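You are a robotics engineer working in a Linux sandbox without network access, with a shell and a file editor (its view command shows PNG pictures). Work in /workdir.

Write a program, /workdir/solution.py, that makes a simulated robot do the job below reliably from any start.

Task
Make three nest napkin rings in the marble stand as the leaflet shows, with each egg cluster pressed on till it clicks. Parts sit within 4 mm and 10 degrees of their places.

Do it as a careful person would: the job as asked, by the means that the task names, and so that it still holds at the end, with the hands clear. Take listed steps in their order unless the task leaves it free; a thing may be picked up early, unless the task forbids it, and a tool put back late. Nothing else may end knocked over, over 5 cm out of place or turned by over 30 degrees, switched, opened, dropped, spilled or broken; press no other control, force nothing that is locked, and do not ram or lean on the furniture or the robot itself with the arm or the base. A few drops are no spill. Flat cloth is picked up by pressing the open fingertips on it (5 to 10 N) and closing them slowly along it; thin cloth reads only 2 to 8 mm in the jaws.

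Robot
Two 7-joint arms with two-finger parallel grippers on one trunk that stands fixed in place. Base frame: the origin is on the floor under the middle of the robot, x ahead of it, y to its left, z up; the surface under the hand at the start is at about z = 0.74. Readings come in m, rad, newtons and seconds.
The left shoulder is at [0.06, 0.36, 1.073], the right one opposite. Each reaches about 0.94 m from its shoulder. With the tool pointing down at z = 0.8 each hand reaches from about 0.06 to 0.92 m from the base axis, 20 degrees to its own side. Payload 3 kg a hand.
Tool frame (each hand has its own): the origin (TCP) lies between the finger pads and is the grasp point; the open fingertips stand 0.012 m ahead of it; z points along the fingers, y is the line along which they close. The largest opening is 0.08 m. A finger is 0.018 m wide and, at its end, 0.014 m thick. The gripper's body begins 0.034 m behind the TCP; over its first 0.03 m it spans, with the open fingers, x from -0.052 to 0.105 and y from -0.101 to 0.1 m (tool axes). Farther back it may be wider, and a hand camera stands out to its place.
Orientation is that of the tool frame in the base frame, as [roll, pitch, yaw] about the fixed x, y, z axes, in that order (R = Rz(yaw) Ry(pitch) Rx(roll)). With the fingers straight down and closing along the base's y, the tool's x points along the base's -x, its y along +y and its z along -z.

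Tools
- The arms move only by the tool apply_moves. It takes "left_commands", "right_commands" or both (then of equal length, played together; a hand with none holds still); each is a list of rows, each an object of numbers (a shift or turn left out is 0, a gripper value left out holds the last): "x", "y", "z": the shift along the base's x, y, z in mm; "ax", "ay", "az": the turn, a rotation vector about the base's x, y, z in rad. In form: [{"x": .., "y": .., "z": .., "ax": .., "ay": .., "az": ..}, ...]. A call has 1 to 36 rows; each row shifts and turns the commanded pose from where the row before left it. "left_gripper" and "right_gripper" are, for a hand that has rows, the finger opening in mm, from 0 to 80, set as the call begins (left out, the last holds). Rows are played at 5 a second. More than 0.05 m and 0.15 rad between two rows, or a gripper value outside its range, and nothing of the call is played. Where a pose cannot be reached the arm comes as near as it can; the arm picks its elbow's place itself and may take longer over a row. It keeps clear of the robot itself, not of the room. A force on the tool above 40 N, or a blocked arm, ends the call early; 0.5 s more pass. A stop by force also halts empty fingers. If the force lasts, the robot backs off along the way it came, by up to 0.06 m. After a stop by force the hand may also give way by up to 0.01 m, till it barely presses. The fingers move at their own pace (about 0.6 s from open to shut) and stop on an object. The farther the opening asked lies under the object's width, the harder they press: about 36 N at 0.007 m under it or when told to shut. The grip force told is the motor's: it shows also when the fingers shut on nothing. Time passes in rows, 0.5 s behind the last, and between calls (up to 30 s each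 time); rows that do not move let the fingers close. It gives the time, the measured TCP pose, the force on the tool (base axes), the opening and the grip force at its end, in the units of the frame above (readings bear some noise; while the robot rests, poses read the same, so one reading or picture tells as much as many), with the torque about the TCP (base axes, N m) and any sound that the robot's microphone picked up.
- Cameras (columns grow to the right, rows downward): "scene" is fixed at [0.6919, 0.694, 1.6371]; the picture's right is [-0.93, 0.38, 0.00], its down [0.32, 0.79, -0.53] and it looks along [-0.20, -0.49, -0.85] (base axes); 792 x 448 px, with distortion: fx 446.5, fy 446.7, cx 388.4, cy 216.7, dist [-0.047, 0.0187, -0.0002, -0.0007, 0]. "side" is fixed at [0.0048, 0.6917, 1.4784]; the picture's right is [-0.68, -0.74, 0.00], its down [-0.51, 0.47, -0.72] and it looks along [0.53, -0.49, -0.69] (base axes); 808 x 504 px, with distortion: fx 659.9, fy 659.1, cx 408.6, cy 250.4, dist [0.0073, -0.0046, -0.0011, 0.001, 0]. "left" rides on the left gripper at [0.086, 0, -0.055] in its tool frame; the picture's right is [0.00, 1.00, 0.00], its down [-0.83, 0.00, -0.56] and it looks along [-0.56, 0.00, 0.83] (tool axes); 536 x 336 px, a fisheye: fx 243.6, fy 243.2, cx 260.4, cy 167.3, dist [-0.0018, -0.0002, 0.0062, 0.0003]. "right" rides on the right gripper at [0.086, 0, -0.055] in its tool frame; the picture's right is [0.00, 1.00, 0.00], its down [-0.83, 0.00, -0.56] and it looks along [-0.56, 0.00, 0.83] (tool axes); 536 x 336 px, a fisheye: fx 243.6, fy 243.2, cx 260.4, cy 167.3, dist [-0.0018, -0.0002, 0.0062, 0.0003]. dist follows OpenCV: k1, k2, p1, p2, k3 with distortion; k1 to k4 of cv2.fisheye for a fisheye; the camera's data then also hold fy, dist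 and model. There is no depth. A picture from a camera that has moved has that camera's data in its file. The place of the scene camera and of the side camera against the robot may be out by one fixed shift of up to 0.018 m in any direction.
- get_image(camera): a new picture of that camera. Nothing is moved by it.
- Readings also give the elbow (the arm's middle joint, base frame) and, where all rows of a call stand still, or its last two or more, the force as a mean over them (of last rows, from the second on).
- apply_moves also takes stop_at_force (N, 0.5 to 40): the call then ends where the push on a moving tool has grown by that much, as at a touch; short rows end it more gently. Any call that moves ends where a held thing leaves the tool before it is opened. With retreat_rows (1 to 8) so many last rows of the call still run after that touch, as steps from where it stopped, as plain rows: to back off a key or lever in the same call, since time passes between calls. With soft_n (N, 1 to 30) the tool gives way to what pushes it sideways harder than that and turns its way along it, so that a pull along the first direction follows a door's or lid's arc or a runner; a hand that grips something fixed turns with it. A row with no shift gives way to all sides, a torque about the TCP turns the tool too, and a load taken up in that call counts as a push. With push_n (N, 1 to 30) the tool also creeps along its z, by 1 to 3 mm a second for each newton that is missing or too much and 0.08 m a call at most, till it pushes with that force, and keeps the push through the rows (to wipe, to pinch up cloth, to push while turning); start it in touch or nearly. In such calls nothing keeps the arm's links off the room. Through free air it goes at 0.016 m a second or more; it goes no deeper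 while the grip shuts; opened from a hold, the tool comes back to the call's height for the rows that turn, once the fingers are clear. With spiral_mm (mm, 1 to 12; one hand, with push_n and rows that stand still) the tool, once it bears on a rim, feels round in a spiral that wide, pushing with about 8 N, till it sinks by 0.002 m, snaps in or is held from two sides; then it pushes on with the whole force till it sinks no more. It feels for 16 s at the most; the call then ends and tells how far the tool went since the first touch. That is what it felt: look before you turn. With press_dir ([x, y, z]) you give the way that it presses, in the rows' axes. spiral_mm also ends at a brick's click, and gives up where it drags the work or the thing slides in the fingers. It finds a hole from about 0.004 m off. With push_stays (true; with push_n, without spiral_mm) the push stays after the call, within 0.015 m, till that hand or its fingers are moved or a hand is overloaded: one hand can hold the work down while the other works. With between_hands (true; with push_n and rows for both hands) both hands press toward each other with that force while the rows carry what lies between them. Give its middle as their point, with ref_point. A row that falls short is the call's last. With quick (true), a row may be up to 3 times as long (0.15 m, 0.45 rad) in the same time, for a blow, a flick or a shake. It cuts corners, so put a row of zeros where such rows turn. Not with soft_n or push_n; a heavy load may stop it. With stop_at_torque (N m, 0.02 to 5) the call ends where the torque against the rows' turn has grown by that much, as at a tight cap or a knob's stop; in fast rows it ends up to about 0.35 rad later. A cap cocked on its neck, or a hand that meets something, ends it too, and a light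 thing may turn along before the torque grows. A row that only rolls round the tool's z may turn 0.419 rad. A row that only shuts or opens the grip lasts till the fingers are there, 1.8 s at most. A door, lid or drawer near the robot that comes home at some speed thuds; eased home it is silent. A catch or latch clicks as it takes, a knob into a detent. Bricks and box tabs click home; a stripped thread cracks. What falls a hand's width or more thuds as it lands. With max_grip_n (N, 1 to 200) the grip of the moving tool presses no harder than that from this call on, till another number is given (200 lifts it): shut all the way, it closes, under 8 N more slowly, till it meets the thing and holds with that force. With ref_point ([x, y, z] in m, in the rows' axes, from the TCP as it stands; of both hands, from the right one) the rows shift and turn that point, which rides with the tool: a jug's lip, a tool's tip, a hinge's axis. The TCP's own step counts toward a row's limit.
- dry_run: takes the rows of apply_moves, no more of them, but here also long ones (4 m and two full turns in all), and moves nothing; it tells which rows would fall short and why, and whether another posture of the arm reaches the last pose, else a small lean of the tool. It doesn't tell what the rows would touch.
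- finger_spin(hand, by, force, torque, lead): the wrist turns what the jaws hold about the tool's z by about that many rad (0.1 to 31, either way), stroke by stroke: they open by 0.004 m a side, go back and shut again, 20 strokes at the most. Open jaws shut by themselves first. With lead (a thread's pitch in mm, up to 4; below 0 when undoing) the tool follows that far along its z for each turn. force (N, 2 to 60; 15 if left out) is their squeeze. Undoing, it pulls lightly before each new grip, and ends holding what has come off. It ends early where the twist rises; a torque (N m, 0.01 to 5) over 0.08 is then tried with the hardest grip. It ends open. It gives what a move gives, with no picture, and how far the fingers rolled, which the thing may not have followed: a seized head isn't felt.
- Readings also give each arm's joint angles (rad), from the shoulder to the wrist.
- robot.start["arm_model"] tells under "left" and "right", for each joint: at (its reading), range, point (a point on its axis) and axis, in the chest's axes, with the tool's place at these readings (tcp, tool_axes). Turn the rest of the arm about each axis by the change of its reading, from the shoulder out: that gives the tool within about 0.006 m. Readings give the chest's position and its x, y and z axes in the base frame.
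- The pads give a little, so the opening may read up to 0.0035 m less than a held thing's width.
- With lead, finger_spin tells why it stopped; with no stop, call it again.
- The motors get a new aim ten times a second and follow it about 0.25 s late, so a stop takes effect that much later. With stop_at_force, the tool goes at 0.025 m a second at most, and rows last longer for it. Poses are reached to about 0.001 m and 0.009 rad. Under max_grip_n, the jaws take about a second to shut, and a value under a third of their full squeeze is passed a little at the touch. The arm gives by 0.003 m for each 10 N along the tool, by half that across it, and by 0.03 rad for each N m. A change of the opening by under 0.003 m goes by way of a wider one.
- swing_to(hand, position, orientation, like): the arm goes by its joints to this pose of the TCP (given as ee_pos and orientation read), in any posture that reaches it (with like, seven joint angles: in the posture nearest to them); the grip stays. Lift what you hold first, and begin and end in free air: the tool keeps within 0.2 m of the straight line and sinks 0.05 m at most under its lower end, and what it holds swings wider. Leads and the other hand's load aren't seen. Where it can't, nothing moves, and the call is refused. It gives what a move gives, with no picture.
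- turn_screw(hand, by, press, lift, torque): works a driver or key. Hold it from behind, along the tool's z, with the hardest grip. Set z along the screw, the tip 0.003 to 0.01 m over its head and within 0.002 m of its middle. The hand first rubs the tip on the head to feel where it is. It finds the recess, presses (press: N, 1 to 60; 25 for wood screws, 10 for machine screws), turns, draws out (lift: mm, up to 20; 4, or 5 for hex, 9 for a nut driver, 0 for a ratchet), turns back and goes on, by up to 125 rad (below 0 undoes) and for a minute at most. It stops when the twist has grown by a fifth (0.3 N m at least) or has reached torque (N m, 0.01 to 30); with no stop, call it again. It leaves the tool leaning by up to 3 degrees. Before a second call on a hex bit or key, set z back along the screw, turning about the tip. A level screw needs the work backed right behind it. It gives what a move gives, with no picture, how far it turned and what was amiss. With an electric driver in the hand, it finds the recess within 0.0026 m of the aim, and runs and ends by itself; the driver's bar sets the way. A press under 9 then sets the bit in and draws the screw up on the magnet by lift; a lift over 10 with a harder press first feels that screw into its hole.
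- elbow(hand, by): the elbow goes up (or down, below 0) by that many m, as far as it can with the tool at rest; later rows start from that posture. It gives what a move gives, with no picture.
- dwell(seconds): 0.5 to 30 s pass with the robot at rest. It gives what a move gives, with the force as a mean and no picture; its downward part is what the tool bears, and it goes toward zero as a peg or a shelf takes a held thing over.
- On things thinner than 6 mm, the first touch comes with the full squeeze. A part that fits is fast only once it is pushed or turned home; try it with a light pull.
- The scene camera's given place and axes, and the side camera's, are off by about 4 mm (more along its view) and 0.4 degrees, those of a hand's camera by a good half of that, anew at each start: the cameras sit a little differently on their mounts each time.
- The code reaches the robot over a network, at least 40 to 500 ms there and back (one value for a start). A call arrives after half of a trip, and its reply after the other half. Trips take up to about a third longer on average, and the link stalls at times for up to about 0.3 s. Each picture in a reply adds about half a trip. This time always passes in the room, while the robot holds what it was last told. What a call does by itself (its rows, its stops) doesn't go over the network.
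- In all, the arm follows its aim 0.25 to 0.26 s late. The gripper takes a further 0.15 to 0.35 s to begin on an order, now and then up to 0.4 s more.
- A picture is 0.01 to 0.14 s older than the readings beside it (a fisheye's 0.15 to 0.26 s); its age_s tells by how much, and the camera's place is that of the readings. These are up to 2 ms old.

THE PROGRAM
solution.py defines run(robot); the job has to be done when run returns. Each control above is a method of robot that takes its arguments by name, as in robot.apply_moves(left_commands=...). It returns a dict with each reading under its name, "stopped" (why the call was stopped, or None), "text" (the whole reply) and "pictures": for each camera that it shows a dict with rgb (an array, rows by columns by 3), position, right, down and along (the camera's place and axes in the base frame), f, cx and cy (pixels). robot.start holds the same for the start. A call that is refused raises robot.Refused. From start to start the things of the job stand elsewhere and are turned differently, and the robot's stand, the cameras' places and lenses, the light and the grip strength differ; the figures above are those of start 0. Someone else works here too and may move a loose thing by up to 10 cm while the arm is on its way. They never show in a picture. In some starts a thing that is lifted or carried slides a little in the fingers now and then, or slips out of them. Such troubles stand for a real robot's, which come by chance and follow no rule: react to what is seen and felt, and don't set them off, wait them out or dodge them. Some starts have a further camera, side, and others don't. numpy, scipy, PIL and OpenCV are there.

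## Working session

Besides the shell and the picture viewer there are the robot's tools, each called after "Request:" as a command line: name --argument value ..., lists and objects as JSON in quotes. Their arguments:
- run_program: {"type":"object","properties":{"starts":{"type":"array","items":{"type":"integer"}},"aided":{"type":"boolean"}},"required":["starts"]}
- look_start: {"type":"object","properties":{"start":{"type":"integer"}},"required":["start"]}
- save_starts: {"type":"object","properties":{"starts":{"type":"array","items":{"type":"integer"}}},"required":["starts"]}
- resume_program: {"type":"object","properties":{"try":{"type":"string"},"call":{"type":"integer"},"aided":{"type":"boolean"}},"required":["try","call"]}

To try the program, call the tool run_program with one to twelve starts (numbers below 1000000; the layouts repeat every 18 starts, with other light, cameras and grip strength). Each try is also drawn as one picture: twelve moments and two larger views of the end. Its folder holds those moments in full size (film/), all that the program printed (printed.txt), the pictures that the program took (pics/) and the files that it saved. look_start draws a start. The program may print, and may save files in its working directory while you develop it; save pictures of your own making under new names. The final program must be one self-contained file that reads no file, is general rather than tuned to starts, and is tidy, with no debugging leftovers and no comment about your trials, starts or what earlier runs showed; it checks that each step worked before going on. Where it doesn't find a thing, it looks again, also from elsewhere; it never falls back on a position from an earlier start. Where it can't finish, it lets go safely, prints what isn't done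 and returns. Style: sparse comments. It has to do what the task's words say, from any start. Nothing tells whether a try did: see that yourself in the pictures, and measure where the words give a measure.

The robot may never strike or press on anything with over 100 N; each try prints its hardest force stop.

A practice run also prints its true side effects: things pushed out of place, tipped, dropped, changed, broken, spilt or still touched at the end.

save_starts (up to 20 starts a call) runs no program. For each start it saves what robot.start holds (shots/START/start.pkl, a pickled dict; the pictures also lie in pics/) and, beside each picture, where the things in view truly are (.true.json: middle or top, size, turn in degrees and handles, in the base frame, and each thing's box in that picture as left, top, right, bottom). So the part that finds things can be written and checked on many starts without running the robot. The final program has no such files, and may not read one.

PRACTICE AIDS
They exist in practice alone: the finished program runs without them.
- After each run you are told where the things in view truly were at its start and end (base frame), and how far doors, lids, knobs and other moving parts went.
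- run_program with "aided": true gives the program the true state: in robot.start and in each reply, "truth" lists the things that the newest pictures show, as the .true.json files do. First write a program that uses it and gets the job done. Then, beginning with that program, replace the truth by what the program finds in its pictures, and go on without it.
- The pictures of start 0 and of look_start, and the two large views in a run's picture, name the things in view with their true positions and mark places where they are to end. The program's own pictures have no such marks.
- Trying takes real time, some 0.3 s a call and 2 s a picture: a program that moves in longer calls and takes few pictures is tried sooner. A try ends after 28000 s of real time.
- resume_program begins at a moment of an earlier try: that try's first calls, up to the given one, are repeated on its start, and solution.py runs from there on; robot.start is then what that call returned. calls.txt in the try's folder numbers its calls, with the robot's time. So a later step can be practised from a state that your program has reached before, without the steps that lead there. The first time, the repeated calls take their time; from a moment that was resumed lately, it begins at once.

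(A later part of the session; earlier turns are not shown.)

```bash
cd /workdir; ls src tmp; wc -l src/*.py; cat build.sh
```

```text
src:
a_shapes.py
b_view.py
c_fit.py
d_find.py
d_stray.py
e_arm.py
f_grasp.py
f_site.py
g_job.py
z_dev.py

tmp:
a.png
b.png
base.py
cal.py
cam.py
cands.pkl
col.py
det.py
dev.py
drop_tail.py
e1.py
e2.py
e3.py
ed.py
elbow_tail.py
err.py
fit.py
geo.py
hoop_tail.py
lay.py
m1.py
mont.py
moved.py
ortho.py
plan.py
q.py
reach_tail.py
rings.pkl
scenes0.png
scenes1.png
sh.py
sol.py
st.py
stray.py
stray_tail.py
strayposes.pkl
surv.py
svs.pkl
t1.py
t10.py
t11.py
t12.py
t13.py
t14.py
t15.py
t16.py
t17.py
t18.py
t19.py
t2.py
t20.py
t21.py
t3.py
t4.py
t5.py
t6.py
t7.py
t8.py
t9.py
  315 src/a_shapes.py
  161 src/b_view.py
  163 src/c_fit.py
  115 src/d_find.py
   85 src/d_stray.py
  213 src/e_arm.py
  117 src/f_grasp.py
  161 src/f_site.py
  376 src/g_job.py
   68 src/z_dev.py
 1774 total
#!/bin/sh
cd /workdir
if [ "$1" = final ]; then cat src/[a-y]_*.py > solution.py; else cat src/*.py > solution.py; fi
python -c "import ast;ast.parse(open('solution.py').read())" && wc -l solution.py
```

```bash
cd /workdir; cat src/a_*.py src/b_*.py src/c_*.py
```

```text
"""Make three nest napkin rings in the marble stand.

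Lengths are in mm, with heights counted from the table top, and angles are in radians.
"""
import itertools
from functools import cached_property, lru_cache

import cv2
import numpy as np
from scipy.spatial import cKDTree
from scipy.spatial.transform import Rotation

UP = np.array([0.0, 0.0, 1.0])
DOWN = np.diag([-1.0, 1.0, -1.0])
TABLE_GUESS = 740.0
rad = np.radians


def turn(vector):
    return cv2.Rodrigues(np.asarray(vector, float))[0]


def spin(angle):
    return turn(UP * angle)


def between(first, second):
    """Rotation vector that takes the first orientation to the second."""
    return Rotation.from_matrix(second @ first.T).as_rotvec()


def wrap(angle, period=2 * np.pi):
    return (angle + period / 2) % period - period / 2


def length(x, y):
    return np.sqrt(x * x + y * y)


def unit(vector):
    return vector / (np.linalg.norm(vector, axis=-1, keepdims=True) + 1e-12)


def apart(first, second):
    return float(length(first[0] - second[0], first[1] - second[1]))


class Pose:
    def __init__(self, p=(0, 0, 0), R=None):
        self.p = np.array(p, float)
        self.R = np.eye(3) if R is None else R

    def __matmul__(self, other):
        return Pose(self.world(other.p), self.R @ other.R)

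    def inverse(self):
        return Pose(-self.p @ self.R, self.R.T)

    def world(self, points):
        return np.asarray(points) @ self.R.T + self.p

    def local(self, points):
        return (points - self.p) @ self.R

    def shifted(self, step):
        return Pose(self.p + step, self.R)

    def raised(self, by):
        return self.shifted(UP * by)

    def at_height(self, z):
        return self.raised(z - self.p[2])

    def turned(self, angle):
        return Pose(self.p, spin(angle) @ self.R)

    def angle_to(self, other):
        return float(np.linalg.norm(between(self.R, other.R)))

    @property
    def yaw(self):
        return float(np.arctan2(self.R[1, 0], self.R[0, 0]))

    @property
    def tilt(self):
        return float(np.arccos(np.clip(self.R[2, 2], -1, 1)))


# Shapes. Outlines are rows of point and tangent, with the origin under the middle of the thing.

def circle(radius, z, count=36, start=0.0, end=2 * np.pi):
    a = start + (np.arange(count) + 0.5) / count * (end - start)
    c, s = np.cos(a), np.sin(a)
    return np.c_[radius * c, radius * s, np.full(count, z), -s, c, np.zeros(count)]


def line(start, end, count):
    start, end = np.array(start, float), np.array(end, float)
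    share = (np.arange(count)[:, None] + 0.5) / count
    return np.c_[start + share * (end - start), np.tile(unit(end - start), (count, 1))]


def rectangle(a, b, z, count_a, count_b):
    return np.vstack([line([-a, s * b, z], [a, s * b, z], count_a) for s in (-1, 1)]
                     + [line([s * a, -b, z], [s * a, b, z], count_b) for s in (-1, 1)])


def flanks(radius, low, high, eye, count):
    """The two outline edges of an upright cylinder."""
    towards = np.arctan2(eye[1], eye[0])
    aside = np.arccos(min(1.0, radius / (length(eye[0], eye[1]) + 1e-9)))
    feet = [radius * np.array([np.cos(a), np.sin(a)]) for a in (towards - aside, towards + aside)]
    return np.vstack([line([*foot, low], [*foot, high], count) for foot in feet])


def ellipsoid(centre, radii, eye, count):
    view = (eye - centre) / radii
    distance = np.linalg.norm(view)
    u = unit(np.cross(view, [1.0, 0.013, 0.007]))
    v = np.cross(view / distance, u)
    a = np.arange(count)[:, None] / count * 2 * np.pi
    rim = view / distance ** 2 + np.sqrt(1 - distance ** -2) * (np.cos(a) * u + np.sin(a) * v)
    return np.c_[centre + radii * rim, unit((np.cos(a) * v - np.sin(a) * u) * radii)]


def moved(outline, step):
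    return outline + np.r_[step, 0, 0, 0]


def dots(*outlines):
    return np.vstack(outlines)[:, :3]


class Hoop:
    name = "hoop"
    period = np.pi
    height = 66.0
    outer, inner, half_width, middle, disc = 23.9, 21.9, 11.0, 21.6, 47.4

    def __init__(self):
        self.patches = [("pale", dots(*(self.upright(circle(self.outer, y, 14, -1, np.pi + 1)) for y in (-6, 6))))]
        rims = [self.upright(circle(self.outer, y, 16, -1.3, np.pi + 1.3)) for y in (-11, 0, 11)]
        self.hull = dots(*rims, circle(2, 56, 3), circle(2, self.height, 3), rectangle(9, 11, 0, 2, 0))

    def upright(self, outline):
        return moved(outline[:, [0, 2, 1, 3, 5, 4]], [0, 0, self.middle])

    def outline(self, eye):
        away = np.arctan2(-eye[1], -eye[0])
        parts = [circle(8.5, self.disc, 20), flanks(2.0, self.disc + 1, self.height - 1.5, eye, 16),
                 circle(1.6, self.height - 0.6, 4, away - 0.8, away + 0.8),
                 self.upright(flanks(self.outer, -10, 10, eye[[0, 2]] - [0, self.middle], 8))]
        for y in (-self.half_width, self.half_width):
            parts += [self.upright(circle(r, y, 32, -1.1, np.pi + 1.1)) for r in (self.outer, self.inner)]
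            parts.append(line([-9, y, 0], [9, y, 0], 4))
        return np.vstack(parts)

    def inside(self, x, y, z):
        ring, axis = length(x, z - self.middle), length(x, y)
        band = (ring < self.outer - 0.3) & ((ring > self.inner + 0.3) | (z < 1.7))
        return (band & (abs(y) < self.half_width - 0.3) & (z > 0.2)
                | (axis < 8.2) & (abs(z - self.disc + 1.7) < 1.5)
                | (axis < 1.6) & (z > self.disc - 1) & (z < self.height - 1))


class Fern:
    """The leaves lie along y."""
    name = "fern"
    period = np.pi
    height = 8.6
    radius, leaf = 8.5, 5.0

    def __init__(self):
        ribs = [line([0, s * 12, self.leaf], [0, s * 38, self.leaf], 8) for s in (-1, 1)]
        self.patches = [("green", dots(circle(5.5, self.height, 12))), ("green", dots(*ribs))]
        leaves = [line([s * 11.5, t * 12, 6], [s * 2, t * 52, 6], 6) for s in (-1, 1) for t in (-1, 1)]
        self.hull = dots(*leaves, circle(self.radius, 0, 8), circle(self.radius, self.height, 8))

    def outline(self, eye):
        return np.vstack([circle(8.0, self.height), circle(8.3, 0), circle(2.5, self.height, 14),
                          flanks(self.radius, 1, self.height - 1, eye, 4)])

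    def inside(self, x, y, z):
        leaves = (abs(z - self.leaf) < 1) & (abs(x) < np.minimum(0.6 * abs(y), 16 - 0.3 * abs(y)))
        return leaves | (length(x, y) < self.radius - 0.2) & (z > 0.1) & (z < self.height - 0.1)


class Nest:
    name = "nest"
    period = 0.0
    height = 13.0
    outer, inner, floor, floor_z, foot = 24.3, 20.2, 16.8, 3.7, 20.2
    patches = [("brown", dots(circle(21, height, 16), circle(11, floor_z, 12)))]
    hull = dots(circle(25.5, height + 1, 24), circle(12, height, 6), circle(foot, 0, 16))

    def outline(self, eye):
        return np.vstack([circle(self.outer, self.height, 48), circle(self.inner, self.height, 40),
                          circle(self.floor, self.floor_z, 24), circle(2.4, self.floor_z, 12), circle(2.4, 0, 12),
                          circle(self.foot, 0, 48)])

    def inside(self, x, y, z):
        r = length(x, y)
        wall = self.floor + (self.inner - self.floor) * (z - self.floor_z) / (self.height - self.floor_z)
        return ((z > 0.1) & (z < self.height - 0.2) & (r < self.foot + (self.outer - self.foot) * z / self.height - 0.3)
                & ((z < self.floor_z - 0.2) | (r > wall + 0.3)))


class Eggs:
    name = "egg cluster"
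    period = 2 * np.pi / 3
    height = 25.5
    base, blue = 12.3, 2
    radii = np.array([7.4, 7.4, 11.6])
    centres = dots(circle(9.35, 13.4, 3, -np.pi / 3, 5 * np.pi / 3))
    tops = centres[:, None] + dots(circle(3, 7, 6))
    patches = [("shell", np.vstack(tops))]
    hull = dots(*(centres[:, None] + dots(circle(7.4, 0, 8), circle(4, 10, 8))), dots(circle(base, 0, 10)))

    def outline(self, eye):
        return np.vstack([ellipsoid(c, self.radii, eye, 32) for c in self.centres] + [circle(self.base, 0)])

    def inside(self, x, y, z):
        a, _, b = self.radii
        eggs = [((x - c[0]) ** 2 + (y - c[1]) ** 2) / a ** 2 + (z - c[2]) ** 2 / b ** 2 < 0.95 for c in self.centres]
        return np.any(eggs, axis=0) | (length(x, y) < self.base - 0.3) & (z > 0.1) & (z < 2)


class Stand:
    name = "stand"
    period = np.pi
    height, floor = 22.0, 11.0
    pockets = (-100.0, 0.0, 100.0)
    rim = rectangle(22.9, 11.8, height, 16, 9)
    patches = [("pale", dots(rectangle(138, 23, height, 20, 3)))]
    hull = dots(rectangle(150, 32, height, 40, 8), rectangle(134, 12, height, 24, 2), rectangle(150, 32, 0, 20, 4))

    def outline(self, eye):
        rims = [moved(self.rim, [x, 0, 0]) for x in self.pockets]
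        return np.vstack([rectangle(149.5, 31.5, self.height, 44, 20), rectangle(150, 32, 0, 26, 12), *rims])

    def inside(self, x, y, z):
        pocket = (abs(wrap(x, 100.0)) < 23.1) & (abs(y) < 12) & (z > self.floor - 0.2)
        return (abs(x) < 149.2) & (abs(y) < 31.2) & (z < self.height - 0.2) & ~pocket


class Leaflet:
    """The sheet leans back along x; the origin is the middle of its lower edge."""
    name = "leaflet"
    period = 2 * np.pi
    half_width = 210.0
    slope = np.array([np.cos(rad(62)), 0, np.sin(rad(62))])

    def __init__(self):
        self.patches = [("pale", dots(*(self.across(up, 20, -15) for up in (14, 60, 100))))]
        sheet = [self.across(up, 46, 20) for up in np.r_[0:150:10, 150:311:20]]
        sides = [line([193, y, 0], self.slope * up + [0, y, 0], 12) for y in (-225, 225) for up in range(0, 301, 30)]
        self.hull = dots(*sheet, *sides)

    def across(self, up, count, margin=0.0):
        side = np.array([0, self.half_width + margin, 0])
        return line(self.slope * up - side, self.slope * up + side, count)

    def outline(self, eye):
        ends = [np.array([0, s * self.half_width, 0]) for s in (-1, 1)]
        return np.vstack([self.across(0, 60)] + [line(end, end + self.slope * 90, 20) for end in ends])

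    def inside(self, x, y, z):
        return np.zeros(x.shape, bool)


HOOP, FERN, NEST, EGGS, STAND, LEAFLET = Hoop(), Fern(), Nest(), Eggs(), Stand(), Leaflet()
PARTS = (HOOP, FERN, NEST, EGGS)
SEAT = {HOOP: 11.0, FERN: 58.6, NEST: 67.2, EGGS: 72.0}


class Ring:
    """A pocket of the stand with the first so many parts in their places."""
    period = np.pi

    def __init__(self, count):
        self.parts = PARTS[:count]
        self.top = SEAT[HOOP] + HOOP.height if count else STAND.height
        if count:
            last = self.parts[-1]
            self.patches = [(colour, points + UP * SEAT[last]) for colour, points in last.patches]
            self.hull = np.vstack([part.hull + UP * SEAT[part] for part in self.parts])
        else:
            self.hull = dots(rectangle(32, 21, STAND.height, 8, 5))
            self.patches = [("pale", self.hull)]

    def outline(self, eye):
        if not self.parts:
            return np.vstack([STAND.rim, rectangle(22.4, 11.45, STAND.floor, 16, 9), rectangle(48, 31.5, STAND.height, 14, 0)])
        return np.vstack([moved(part.outline(eye - UP * SEAT[part]), UP * SEAT[part]) for part in self.parts])

    def inside(self, x, y, z):
        return np.any([STAND.inside(x, y, z)] + [part.inside(x, y, z - SEAT[part]) for part in self.parts], axis=0)


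class Assembly:
    """The stand with its rings, as far as they are built."""
    period, patches, hull = STAND.period, STAND.patches, STAND.hull

    def __init__(self, built):
        self.members = [(STAND, np.zeros(3))]
        self.members += [(part, np.array([x, 0, SEAT[part]])) for x, count in zip(STAND.pockets, built) for part in PARTS[:count]]

    def outline(self, eye):
        return np.vstack([moved(shape.outline(eye - at), at) for shape, at in self.members])

    def inside(self, x, y, z):
        return np.any([shape.inside(x - at[0], y, z - at[2]) for shape, at in self.members], axis=0)


RINGS = [Ring(count) for count in range(len(PARTS) + 1)]


# Pictures.

LENS = Pose([86.0, 0.0, -55.0], np.array([[0, 1, 0], [-0.8268, 0, -0.5625], [-0.5625, 0, 0.8268]]).T)


def ramp(value, low, high):
    return np.clip((value - low) / (high - low), 0, 1)


def lookup(image, uv, method=cv2.INTER_LINEAR):
    count = uv.size // 2
    flat = np.zeros((count // 256 * 256 + 256, 2), np.float32)
    flat[:count] = uv.reshape(-1, 2)
    found = cv2.remap(image, flat.reshape(-1, 256, 2), None, method, borderMode=cv2.BORDER_REPLICATE)
    return found.reshape(len(flat), -1)[:count].reshape(uv.shape[:-1] + image.shape[2:])


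def grid(z, step):
    """Level points over everything that the arms can reach, rows along x and columns along y."""
    x, y = np.meshgrid(np.arange(200.0, 1100.0, step), np.arange(-600.0, 900.0, step), indexing="ij")
    return np.dstack([x, y, np.full(x.shape, z)])


class View:
    """A picture from a hand's camera.

    Its mount holds the camera's error in its own axes (mm, then centiradians) and the table's height;
    tone is how the table looked to this camera before.
    """

    def __init__(self, picture, gap, mount, tone=None):
        self.data, self.gap, self.mount, self.usual_tone = picture, gap, mount, tone
        axes = np.array([picture["right"], picture["down"], picture["along"]], float).T
        self.stated = Pose(np.array(picture["position"]) * 1000, Rotation.from_matrix(axes).as_matrix())
        self.rgb = np.asarray(picture["rgb"], np.float32)
        self.image = np.sqrt(self.rgb + 4)

    @property
    def tool(self):
        return self.stated.raised(-self.mount[6]) @ LENS.inverse()

    @property
    def camera(self):
        return self.stated.raised(-self.mount[6]) @ Pose(self.mount[:3], turn(self.mount[3:6] / 100))

    def project(self, points):
        x, y, z = np.moveaxis(self.camera.local(points), -1, 0)
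        lens, k = self.data, self.data["dist"]
        r = length(x, y) + 1e-9
        angle = np.arctan2(r, z)
        a2 = angle * angle
        scale = angle * (1 + a2 * (k[0] + a2 * (k[1] + a2 * (k[2] + a2 * k[3])))) / r
        return np.stack([x * scale * lens["f"] + lens["cx"], y * scale * lens["fy"] + lens["cy"]], -1)

    def normals(self, points, tangents):
        uv = self.project(points)
        return uv, unit(self.project(points + 0.1 * tangents) - uv)[:, ::-1] * [1, -1]

    def shadow(self, points, margin=0):
        """A mask of what the convex hull of the points covers in the picture."""
        mask = np.zeros(self.rgb.shape[:2], np.uint8)
        cv2.fillConvexPoly(mask, cv2.convexHull(np.round(self.project(points)).astype(np.int32)), 1)
        return cv2.dilate(mask, np.ones((2 * margin + 1,) * 2, np.uint8))

    @cached_property
    def clear(self):
        """1 where the picture shows the room, 0 on the hand itself and outside the lens."""
        mask = np.zeros(self.rgb.shape[:2], np.uint8)
        cv2.circle(mask, (round(self.data["cx"]), round(self.data["cy"])), round(1.06 * self.data["f"]), 1, -1)
        mask[:3] = mask[-3:] = mask[:, :3] = mask[:, -3:] = 0
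        tip = [(0, 12), (14, 12), (0, -8), (15, -8)]
        root = [(5, -8), (17, -8), (13, -30), (29, -30)]
        pieces = [[(x, s * (self.gap / 2 + y), z) for x in (-10, 10) for y, z in corners]
                  for s in (-1, 1) for corners in (tip, root)]
        pieces += [list(itertools.product((-21, 21), (y, y + 10), (z, z - 20)))
                   for y in range(-105, 100, 10) for z in (-33, -53, -73)]
        for piece in pieces:
            mask[self.shadow(self.tool.world(piece)) > 0] = 0
        return cv2.erode(mask, np.ones((3, 3), np.uint8)).astype(np.float32)

    def hide(self, points):
        self.clear[self.shadow(points, 2) > 0] = 0

    def sees(self, uv):
        return lookup(self.clear, uv) > 0.99

    @cached_property
    def tones(self):
        """Per pixel, on a log scale: red against green, blue against green, and brightness."""
        red, green, blue = np.moveaxis(np.log(cv2.GaussianBlur(self.rgb, (0, 0), 0.8) + 6), 2, 0)
        return np.dstack([red - green, blue - green, green])

    @cached_property
    def table_tone(self):
        ground = grid(0, 8)
        uv = self.project(ground[np.linalg.norm(ground - self.camera.p, axis=2) < 480])
        samples = lookup(self.tones, uv[self.sees(uv)])
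        tone = np.median(samples, axis=0) if self.usual_tone is None else self.usual_tone
        for _ in range(3):
            alike = samples[length(*(samples - tone).T[:2]) < 0.1]
            if len(alike) > 25:
                tone = np.median(alike, axis=0)
        return tone

    @cached_property
    def colours(self):
        """Soft masks of the parts' colours, judged against the table's own. Lamps change warmth, but hardly hue."""
        red, blue, light = np.moveaxis(self.tones - self.table_tone, 2, 0)
        hue, warmth = 0.9 * red + 0.45 * blue, 0.45 * red - 0.9 * blue
        green = ramp(-red, 0.15, 0.3) * ramp(-blue, 0.15, 0.3)
        return {"table": ramp(length(hue, 0.4 * warmth), 0.125, 0.065),
                "green": green,
                "brown": ramp(-blue, 0.04, 0.12) * ramp(-hue, 0.02, 0.06) * ramp(-red, 0.24, 0.14) * ramp(-light, 0.1, 0.4),
                "pale": ramp(-red, 0.05, 0.13) * ramp(abs(blue), 0.23, 0.14),
                "shell": ramp(-red, 0.08, 0.16) * (1 - green),
                "cool": blue - red}

    @cached_property
    def grain(self):
        """Edge direction (as a double angle) times how distinct the edge is."""
        image = cv2.GaussianBlur(self.image, (0, 0), 0.7)
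        gx, gy = cv2.Sobel(image, cv2.CV_32F, 1, 0) / 8, cv2.Sobel(image, cv2.CV_32F, 0, 1) / 8
        terms = np.dstack([(gx * gx - gy * gy).sum(2), 2 * (gx * gy).sum(2), (gx * gx + gy * gy).sum(2)])
        terms = cv2.GaussianBlur(terms, (0, 0), 0.6)
        return terms[..., :2] / (terms[..., 2:] + 0.25 ** 2)

    @cached_property
    def spread_grain(self):
        """For eight directions, how distinct an edge of that direction there is within a few pixels."""
        layers = [np.float32(self.grain @ [np.cos(a), np.sin(a)]) * self.clear for a in np.arange(8) * np.pi / 4]
        return np.array([cv2.GaussianBlur(cv2.dilate(layer, np.ones((5, 5))), (0, 0), 1.2) for layer in layers])

    def agreement(self, uv, normals):
        """Per outline point, how well the picture has an edge of that direction there (-1 to 1)."""
        wanted = np.c_[normals[:, 0] ** 2 - normals[:, 1] ** 2, 2 * normals[:, 0] * normals[:, 1]]
        return (lookup(self.grain, uv) * wanted).sum(-1)

    def edges(self, uv, normals, reach):
        """The best edge within reach along each normal, and a weight for it."""
        steps = np.arange(-reach - 1, reach + 1.01, 0.5)
        across = uv[:, None] + steps[:, None] * normals[:, None]
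        along = normals[:, None, ::-1] * [1, -1]
        profile = sum(lookup(self.image, across + s * along, cv2.INTER_CUBIC) for s in (-1, 0, 1)) / 3
        slope = np.linalg.norm(profile[:, 2:] - profile[:, :-2], axis=2)
        before, here, after, steps = slope[:, :-2], slope[:, 1:-1], slope[:, 2:], steps[2:-2]
        merit = ((here >= before) & (here >= after)) * np.sqrt(here) * np.exp(-0.5 * (steps / reach) ** 2)
        pick = np.arange(len(uv)), merit.argmax(1)
        a, b, c = before[pick], here[pick], after[pick]
        offset = steps[pick[1]] + np.clip(0.25 * (a - c) / np.minimum(a - 2 * b + c, -1e-6), -0.25, 0.25)
        return uv + offset[:, None] * normals, (merit[pick] > 0) * ramp(b, 0, 0.6) ** 2


def visible(shape, pose, view):
    """The outline points and tangents of a shape that the view can see, in the shape's own frame."""
    eye = pose.local(view.camera.p)
    outline = shape.outline(eye)
    outline = outline[view.sees(view.project(pose.world(outline[:, :3])))]
    rays = outline[:, None, :3] + unit(eye - outline[:, :3])[:, None] * np.r_[1:12:0.9, 12:66:1.3][:, None]
    return outline[~shape.inside(*np.moveaxis(rays, -1, 0)).any(1)]


# Fitting shapes to pictures.

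ON_TABLE = np.array([20, 20, 0, 0, 0, 1.0])


class Match:
    """A shape's pose in a view, the edges that support it and how well it fits."""

    def __init__(self, shape, pose, view):
        self.shape, self.pose, self.view = shape, pose, view
        outline = visible(shape, pose, view)
        self.points = outline[:, :3]
        uv, self.normals = view.normals(pose.world(self.points), outline[:, 3:] @ pose.R.T)
        self.targets, self.weights = view.edges(uv, self.normals, 1.5)
        self.edge = float(view.agreement(uv, self.normals).sum() / max(len(uv), 40))
        self.colour = float(colouring(shape, pose, view, np.zeros((1, 3)))[0])
        self.score = self.edge * min(1.0, self.colour / 0.7)


def ranked(matches):
    return sorted(matches, key=lambda match: -match.score)


def colouring(shape, pose, view, shifts):
    """How well the shape's colours show in the view, for each shift of the pose."""
    shares = []
    for colour, points in shape.patches:
        uv = view.project(pose.world(points) + shifts[:, None])
        seen = view.sees(uv)
        shares.append((lookup(view.colours[colour], uv) * seen).sum(1) / np.maximum(seen.sum(1), 0.4 * len(points)))
    return np.mean(shares, axis=0)


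def search(shape, guess, view, plane, reach, swing):
    """The three likeliest poses that a shift in the plane (so far along its x and y) and a swing about its z make."""
    step = max(0.7, 1.5 * np.linalg.norm(guess.p - view.camera.p) / view.data["f"], max(reach) / 20)
    ticks = np.arange(-(max(reach) // step), max(reach) // step + 1) * step
    shifts = np.array([(x, y, 0) for x in ticks for y in ticks if length(x / reach[0], y / reach[1]) <= 1]) @ plane.R.T
    relative = plane.inverse() @ guess
    size = np.linalg.norm(relative.world(shape.hull)[:, :2], axis=1).max()
    found = []
    for angle in np.linspace(-swing, swing, 2 * int(np.ceil(swing * size / step / 2.2)) + 1):
        pose = plane @ Pose(R=spin(angle)) @ relative
        outline = visible(shape, pose, view)
        if len(outline) < 12:
            continue
        outline = outline[::1 + len(outline) // 130]
        points = pose.world(outline[:, :3])
        normals = view.normals(points, outline[:, 3:] @ pose.R.T)[1]
        uv = view.project(points + shifts[:, None])
        edge = (view.agreement(uv, normals) * view.sees(uv)).mean(1)
        merit = edge * (0.2 + colouring(shape, pose, view, shifts))
        found += [(merit[i], angle, pose.shifted(shifts[i])) for i in np.argsort(-merit)[:12]]
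    best = []
    for _, angle, pose in sorted(found, key=lambda item: -item[0]):
        if all(np.linalg.norm(pose.p - other.p) + abs(angle - a) * size > 3.5 * step for a, other in best):
            best.append((angle, pose))
        if len(best) == 3:
            break
    return [pose for _, pose in best]


def refine(shape, pose, views, freedom, frame=None, reaches=(3, 2, 1.5, 1.5)):
    """Pull the outline onto the edges. Freedom is the likely shift and turn along the axes of the frame."""
    def equations(view, reach):
        outline = visible(shape, pose, view)
        points = pose.world(outline[:, :3])
        uv, normals = view.normals(points, outline[:, 3:] @ pose.R.T)
        targets, weights = view.edges(uv, normals, reach)
        pull = np.stack([((view.project(points + 0.1 * axis) - uv) * normals).sum(1) * 10 for axis in frame.R.T], 1)
        return np.c_[pull, np.cross(frame.local(points), pull)] * freedom, ((targets - uv) * normals).sum(1), weights

    frame = frame or Pose(pose.p)
    total = np.zeros(6)
    for reach in reaches:
        effect, miss, weights = map(np.concatenate, zip(*(equations(view, reach) for view in views)))
        if len(miss) < 12:
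            break
        step = np.zeros(6)
        for _ in range(4):
            trust = weights / (1 + ((miss - effect @ step) / (reach / 3)) ** 2)
            step = np.linalg.solve(effect.T @ (effect * trust[:, None]) + np.eye(6), effect.T @ (trust * miss) - total)
        total += step
        pose = frame @ Pose(step[:3] * freedom[:3], turn(step[3:] * freedom[3:])) @ frame.inverse() @ pose
    return pose


def along_leaves(pose, view):
    """A fern's pose, turned about the hub so that it lies along the leaves."""
    for width in (24, 18, 16):
        x, y = np.meshgrid(np.arange(-width, width + 0.1, 0.5), np.r_[-48:-12:0.5, 12.5:48.1:0.5])
        uv = view.project(pose.world(np.dstack([x, y, np.full(x.shape, FERN.leaf)])))
        seen = view.sees(uv)
        green = lookup(view.colours["green"], uv) * (seen & seen[:, ::-1])
        if green.sum() > 200:
            pose = pose @ Pose(R=spin(-np.arctan((green * x * y).sum() / (green * y * y).sum())))
    return pose


def by_blue_egg(pose, view):
    """A cluster's pose, turned so that its blue egg is the bluest one in the picture."""
    coolness = np.median(lookup(view.colours["cool"], view.project(pose.world(EGGS.tops))), axis=1)
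    return pose @ Pose(R=spin((coolness.argmax() - EGGS.blue) * EGGS.period))


def locate(shape, guess, view, radius, swing=np.pi):
    """The best match of an upright shape near a guess, or None if it is out of sight."""
    round_outline = shape in (FERN, NEST)
    swing = 0.0 if round_outline else min(swing, shape.period / 2)
    matches = []
    for pose in search(shape, guess, view, Pose(guess.p), (radius, radius), swing):
        pose = refine(shape, pose, [view], ON_TABLE * [1, 1, 1, 1, 1, not round_outline])
        if shape is FERN:
            pose = along_leaves(pose, view)
        if shape is EGGS:
            pose = by_blue_egg(pose, view)
        matches.append(Match(shape, pose, view))
    return max(matches, key=lambda match: match.score, default=None)


def locate_held(shape, guess, view):
    """The match of a part in the fingers, where it may have sunk along the pads or swung between them."""
    def match_from(pose):
        freedom = np.array([0.25, 0.3, 0.25, 0.003, 0.03, 0.0 if shape is NEST else 0.02])
        pose = refine(shape, pose, [view], freedom, view.tool)
        return Match(shape, along_leaves(pose, view) if shape is FERN else pose, view)

    def merit(match):
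        return match.edge - 0.012 * np.linalg.norm(match.pose.p - guess.p)

    steady = match_from(guess)
    closing = view.tool.R[:, 1]
    across = unit(np.cross(UP, closing))
    pads = Pose(view.tool.p, np.c_[across, np.cross(closing, across), closing])
    slid = max(map(match_from, search(shape, guess.raised(-3.5), view, pads, (1.6, 6.0), 0.25)), key=merit, default=steady)
    return slid if merit(slid) > merit(steady) + 0.08 else steady


def calibrate(mount, groups):
    """Adjust a camera's mount, in place, so that each group of matches shows one thing on the table."""
    def misses(x):
        mount[:] = x[:7]
        out = []
        for group, (px, py, yaw) in zip(groups, x[7:].reshape(-1, 3)):
            for match in group:
                twist = wrap(group[0].pose.yaw - match.pose.yaw, match.shape.period or 1e-9) + yaw / 100
                pose = Pose([px, py, 0], spin(twist) @ match.pose.R)
                out.append(((match.view.project(pose.world(match.points)) - match.targets) * match.normals).sum(1))
        return np.concatenate(out)

    x = np.r_[mount, np.ravel([[*group[0].pose.p[:2], 0] for group in groups])]
    expected = np.r_[np.zeros(6), TABLE_GUESS, x[7:]]
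    stiffness = np.r_[2, 2, 2, 10, 10, 10, 2, np.full(3 * len(groups), 0.02)]
    weights = np.concatenate([match.weights for group in groups for match in group])
    for scale in (8, 3, 1.5, 1, 0.6, 0.6):
        miss = misses(x)
        effect = np.stack([(misses(x + 0.01 * e) - miss) * 100 for e in np.eye(len(x))], 1)
        trust = weights / (1 + (miss / scale) ** 2)
        x -= np.linalg.solve(effect.T @ (effect * trust[:, None]) + np.diag(stiffness),
                             effect.T @ (trust * miss) + stiffness * (x - expected))
    mount[:] = x[:7]
```

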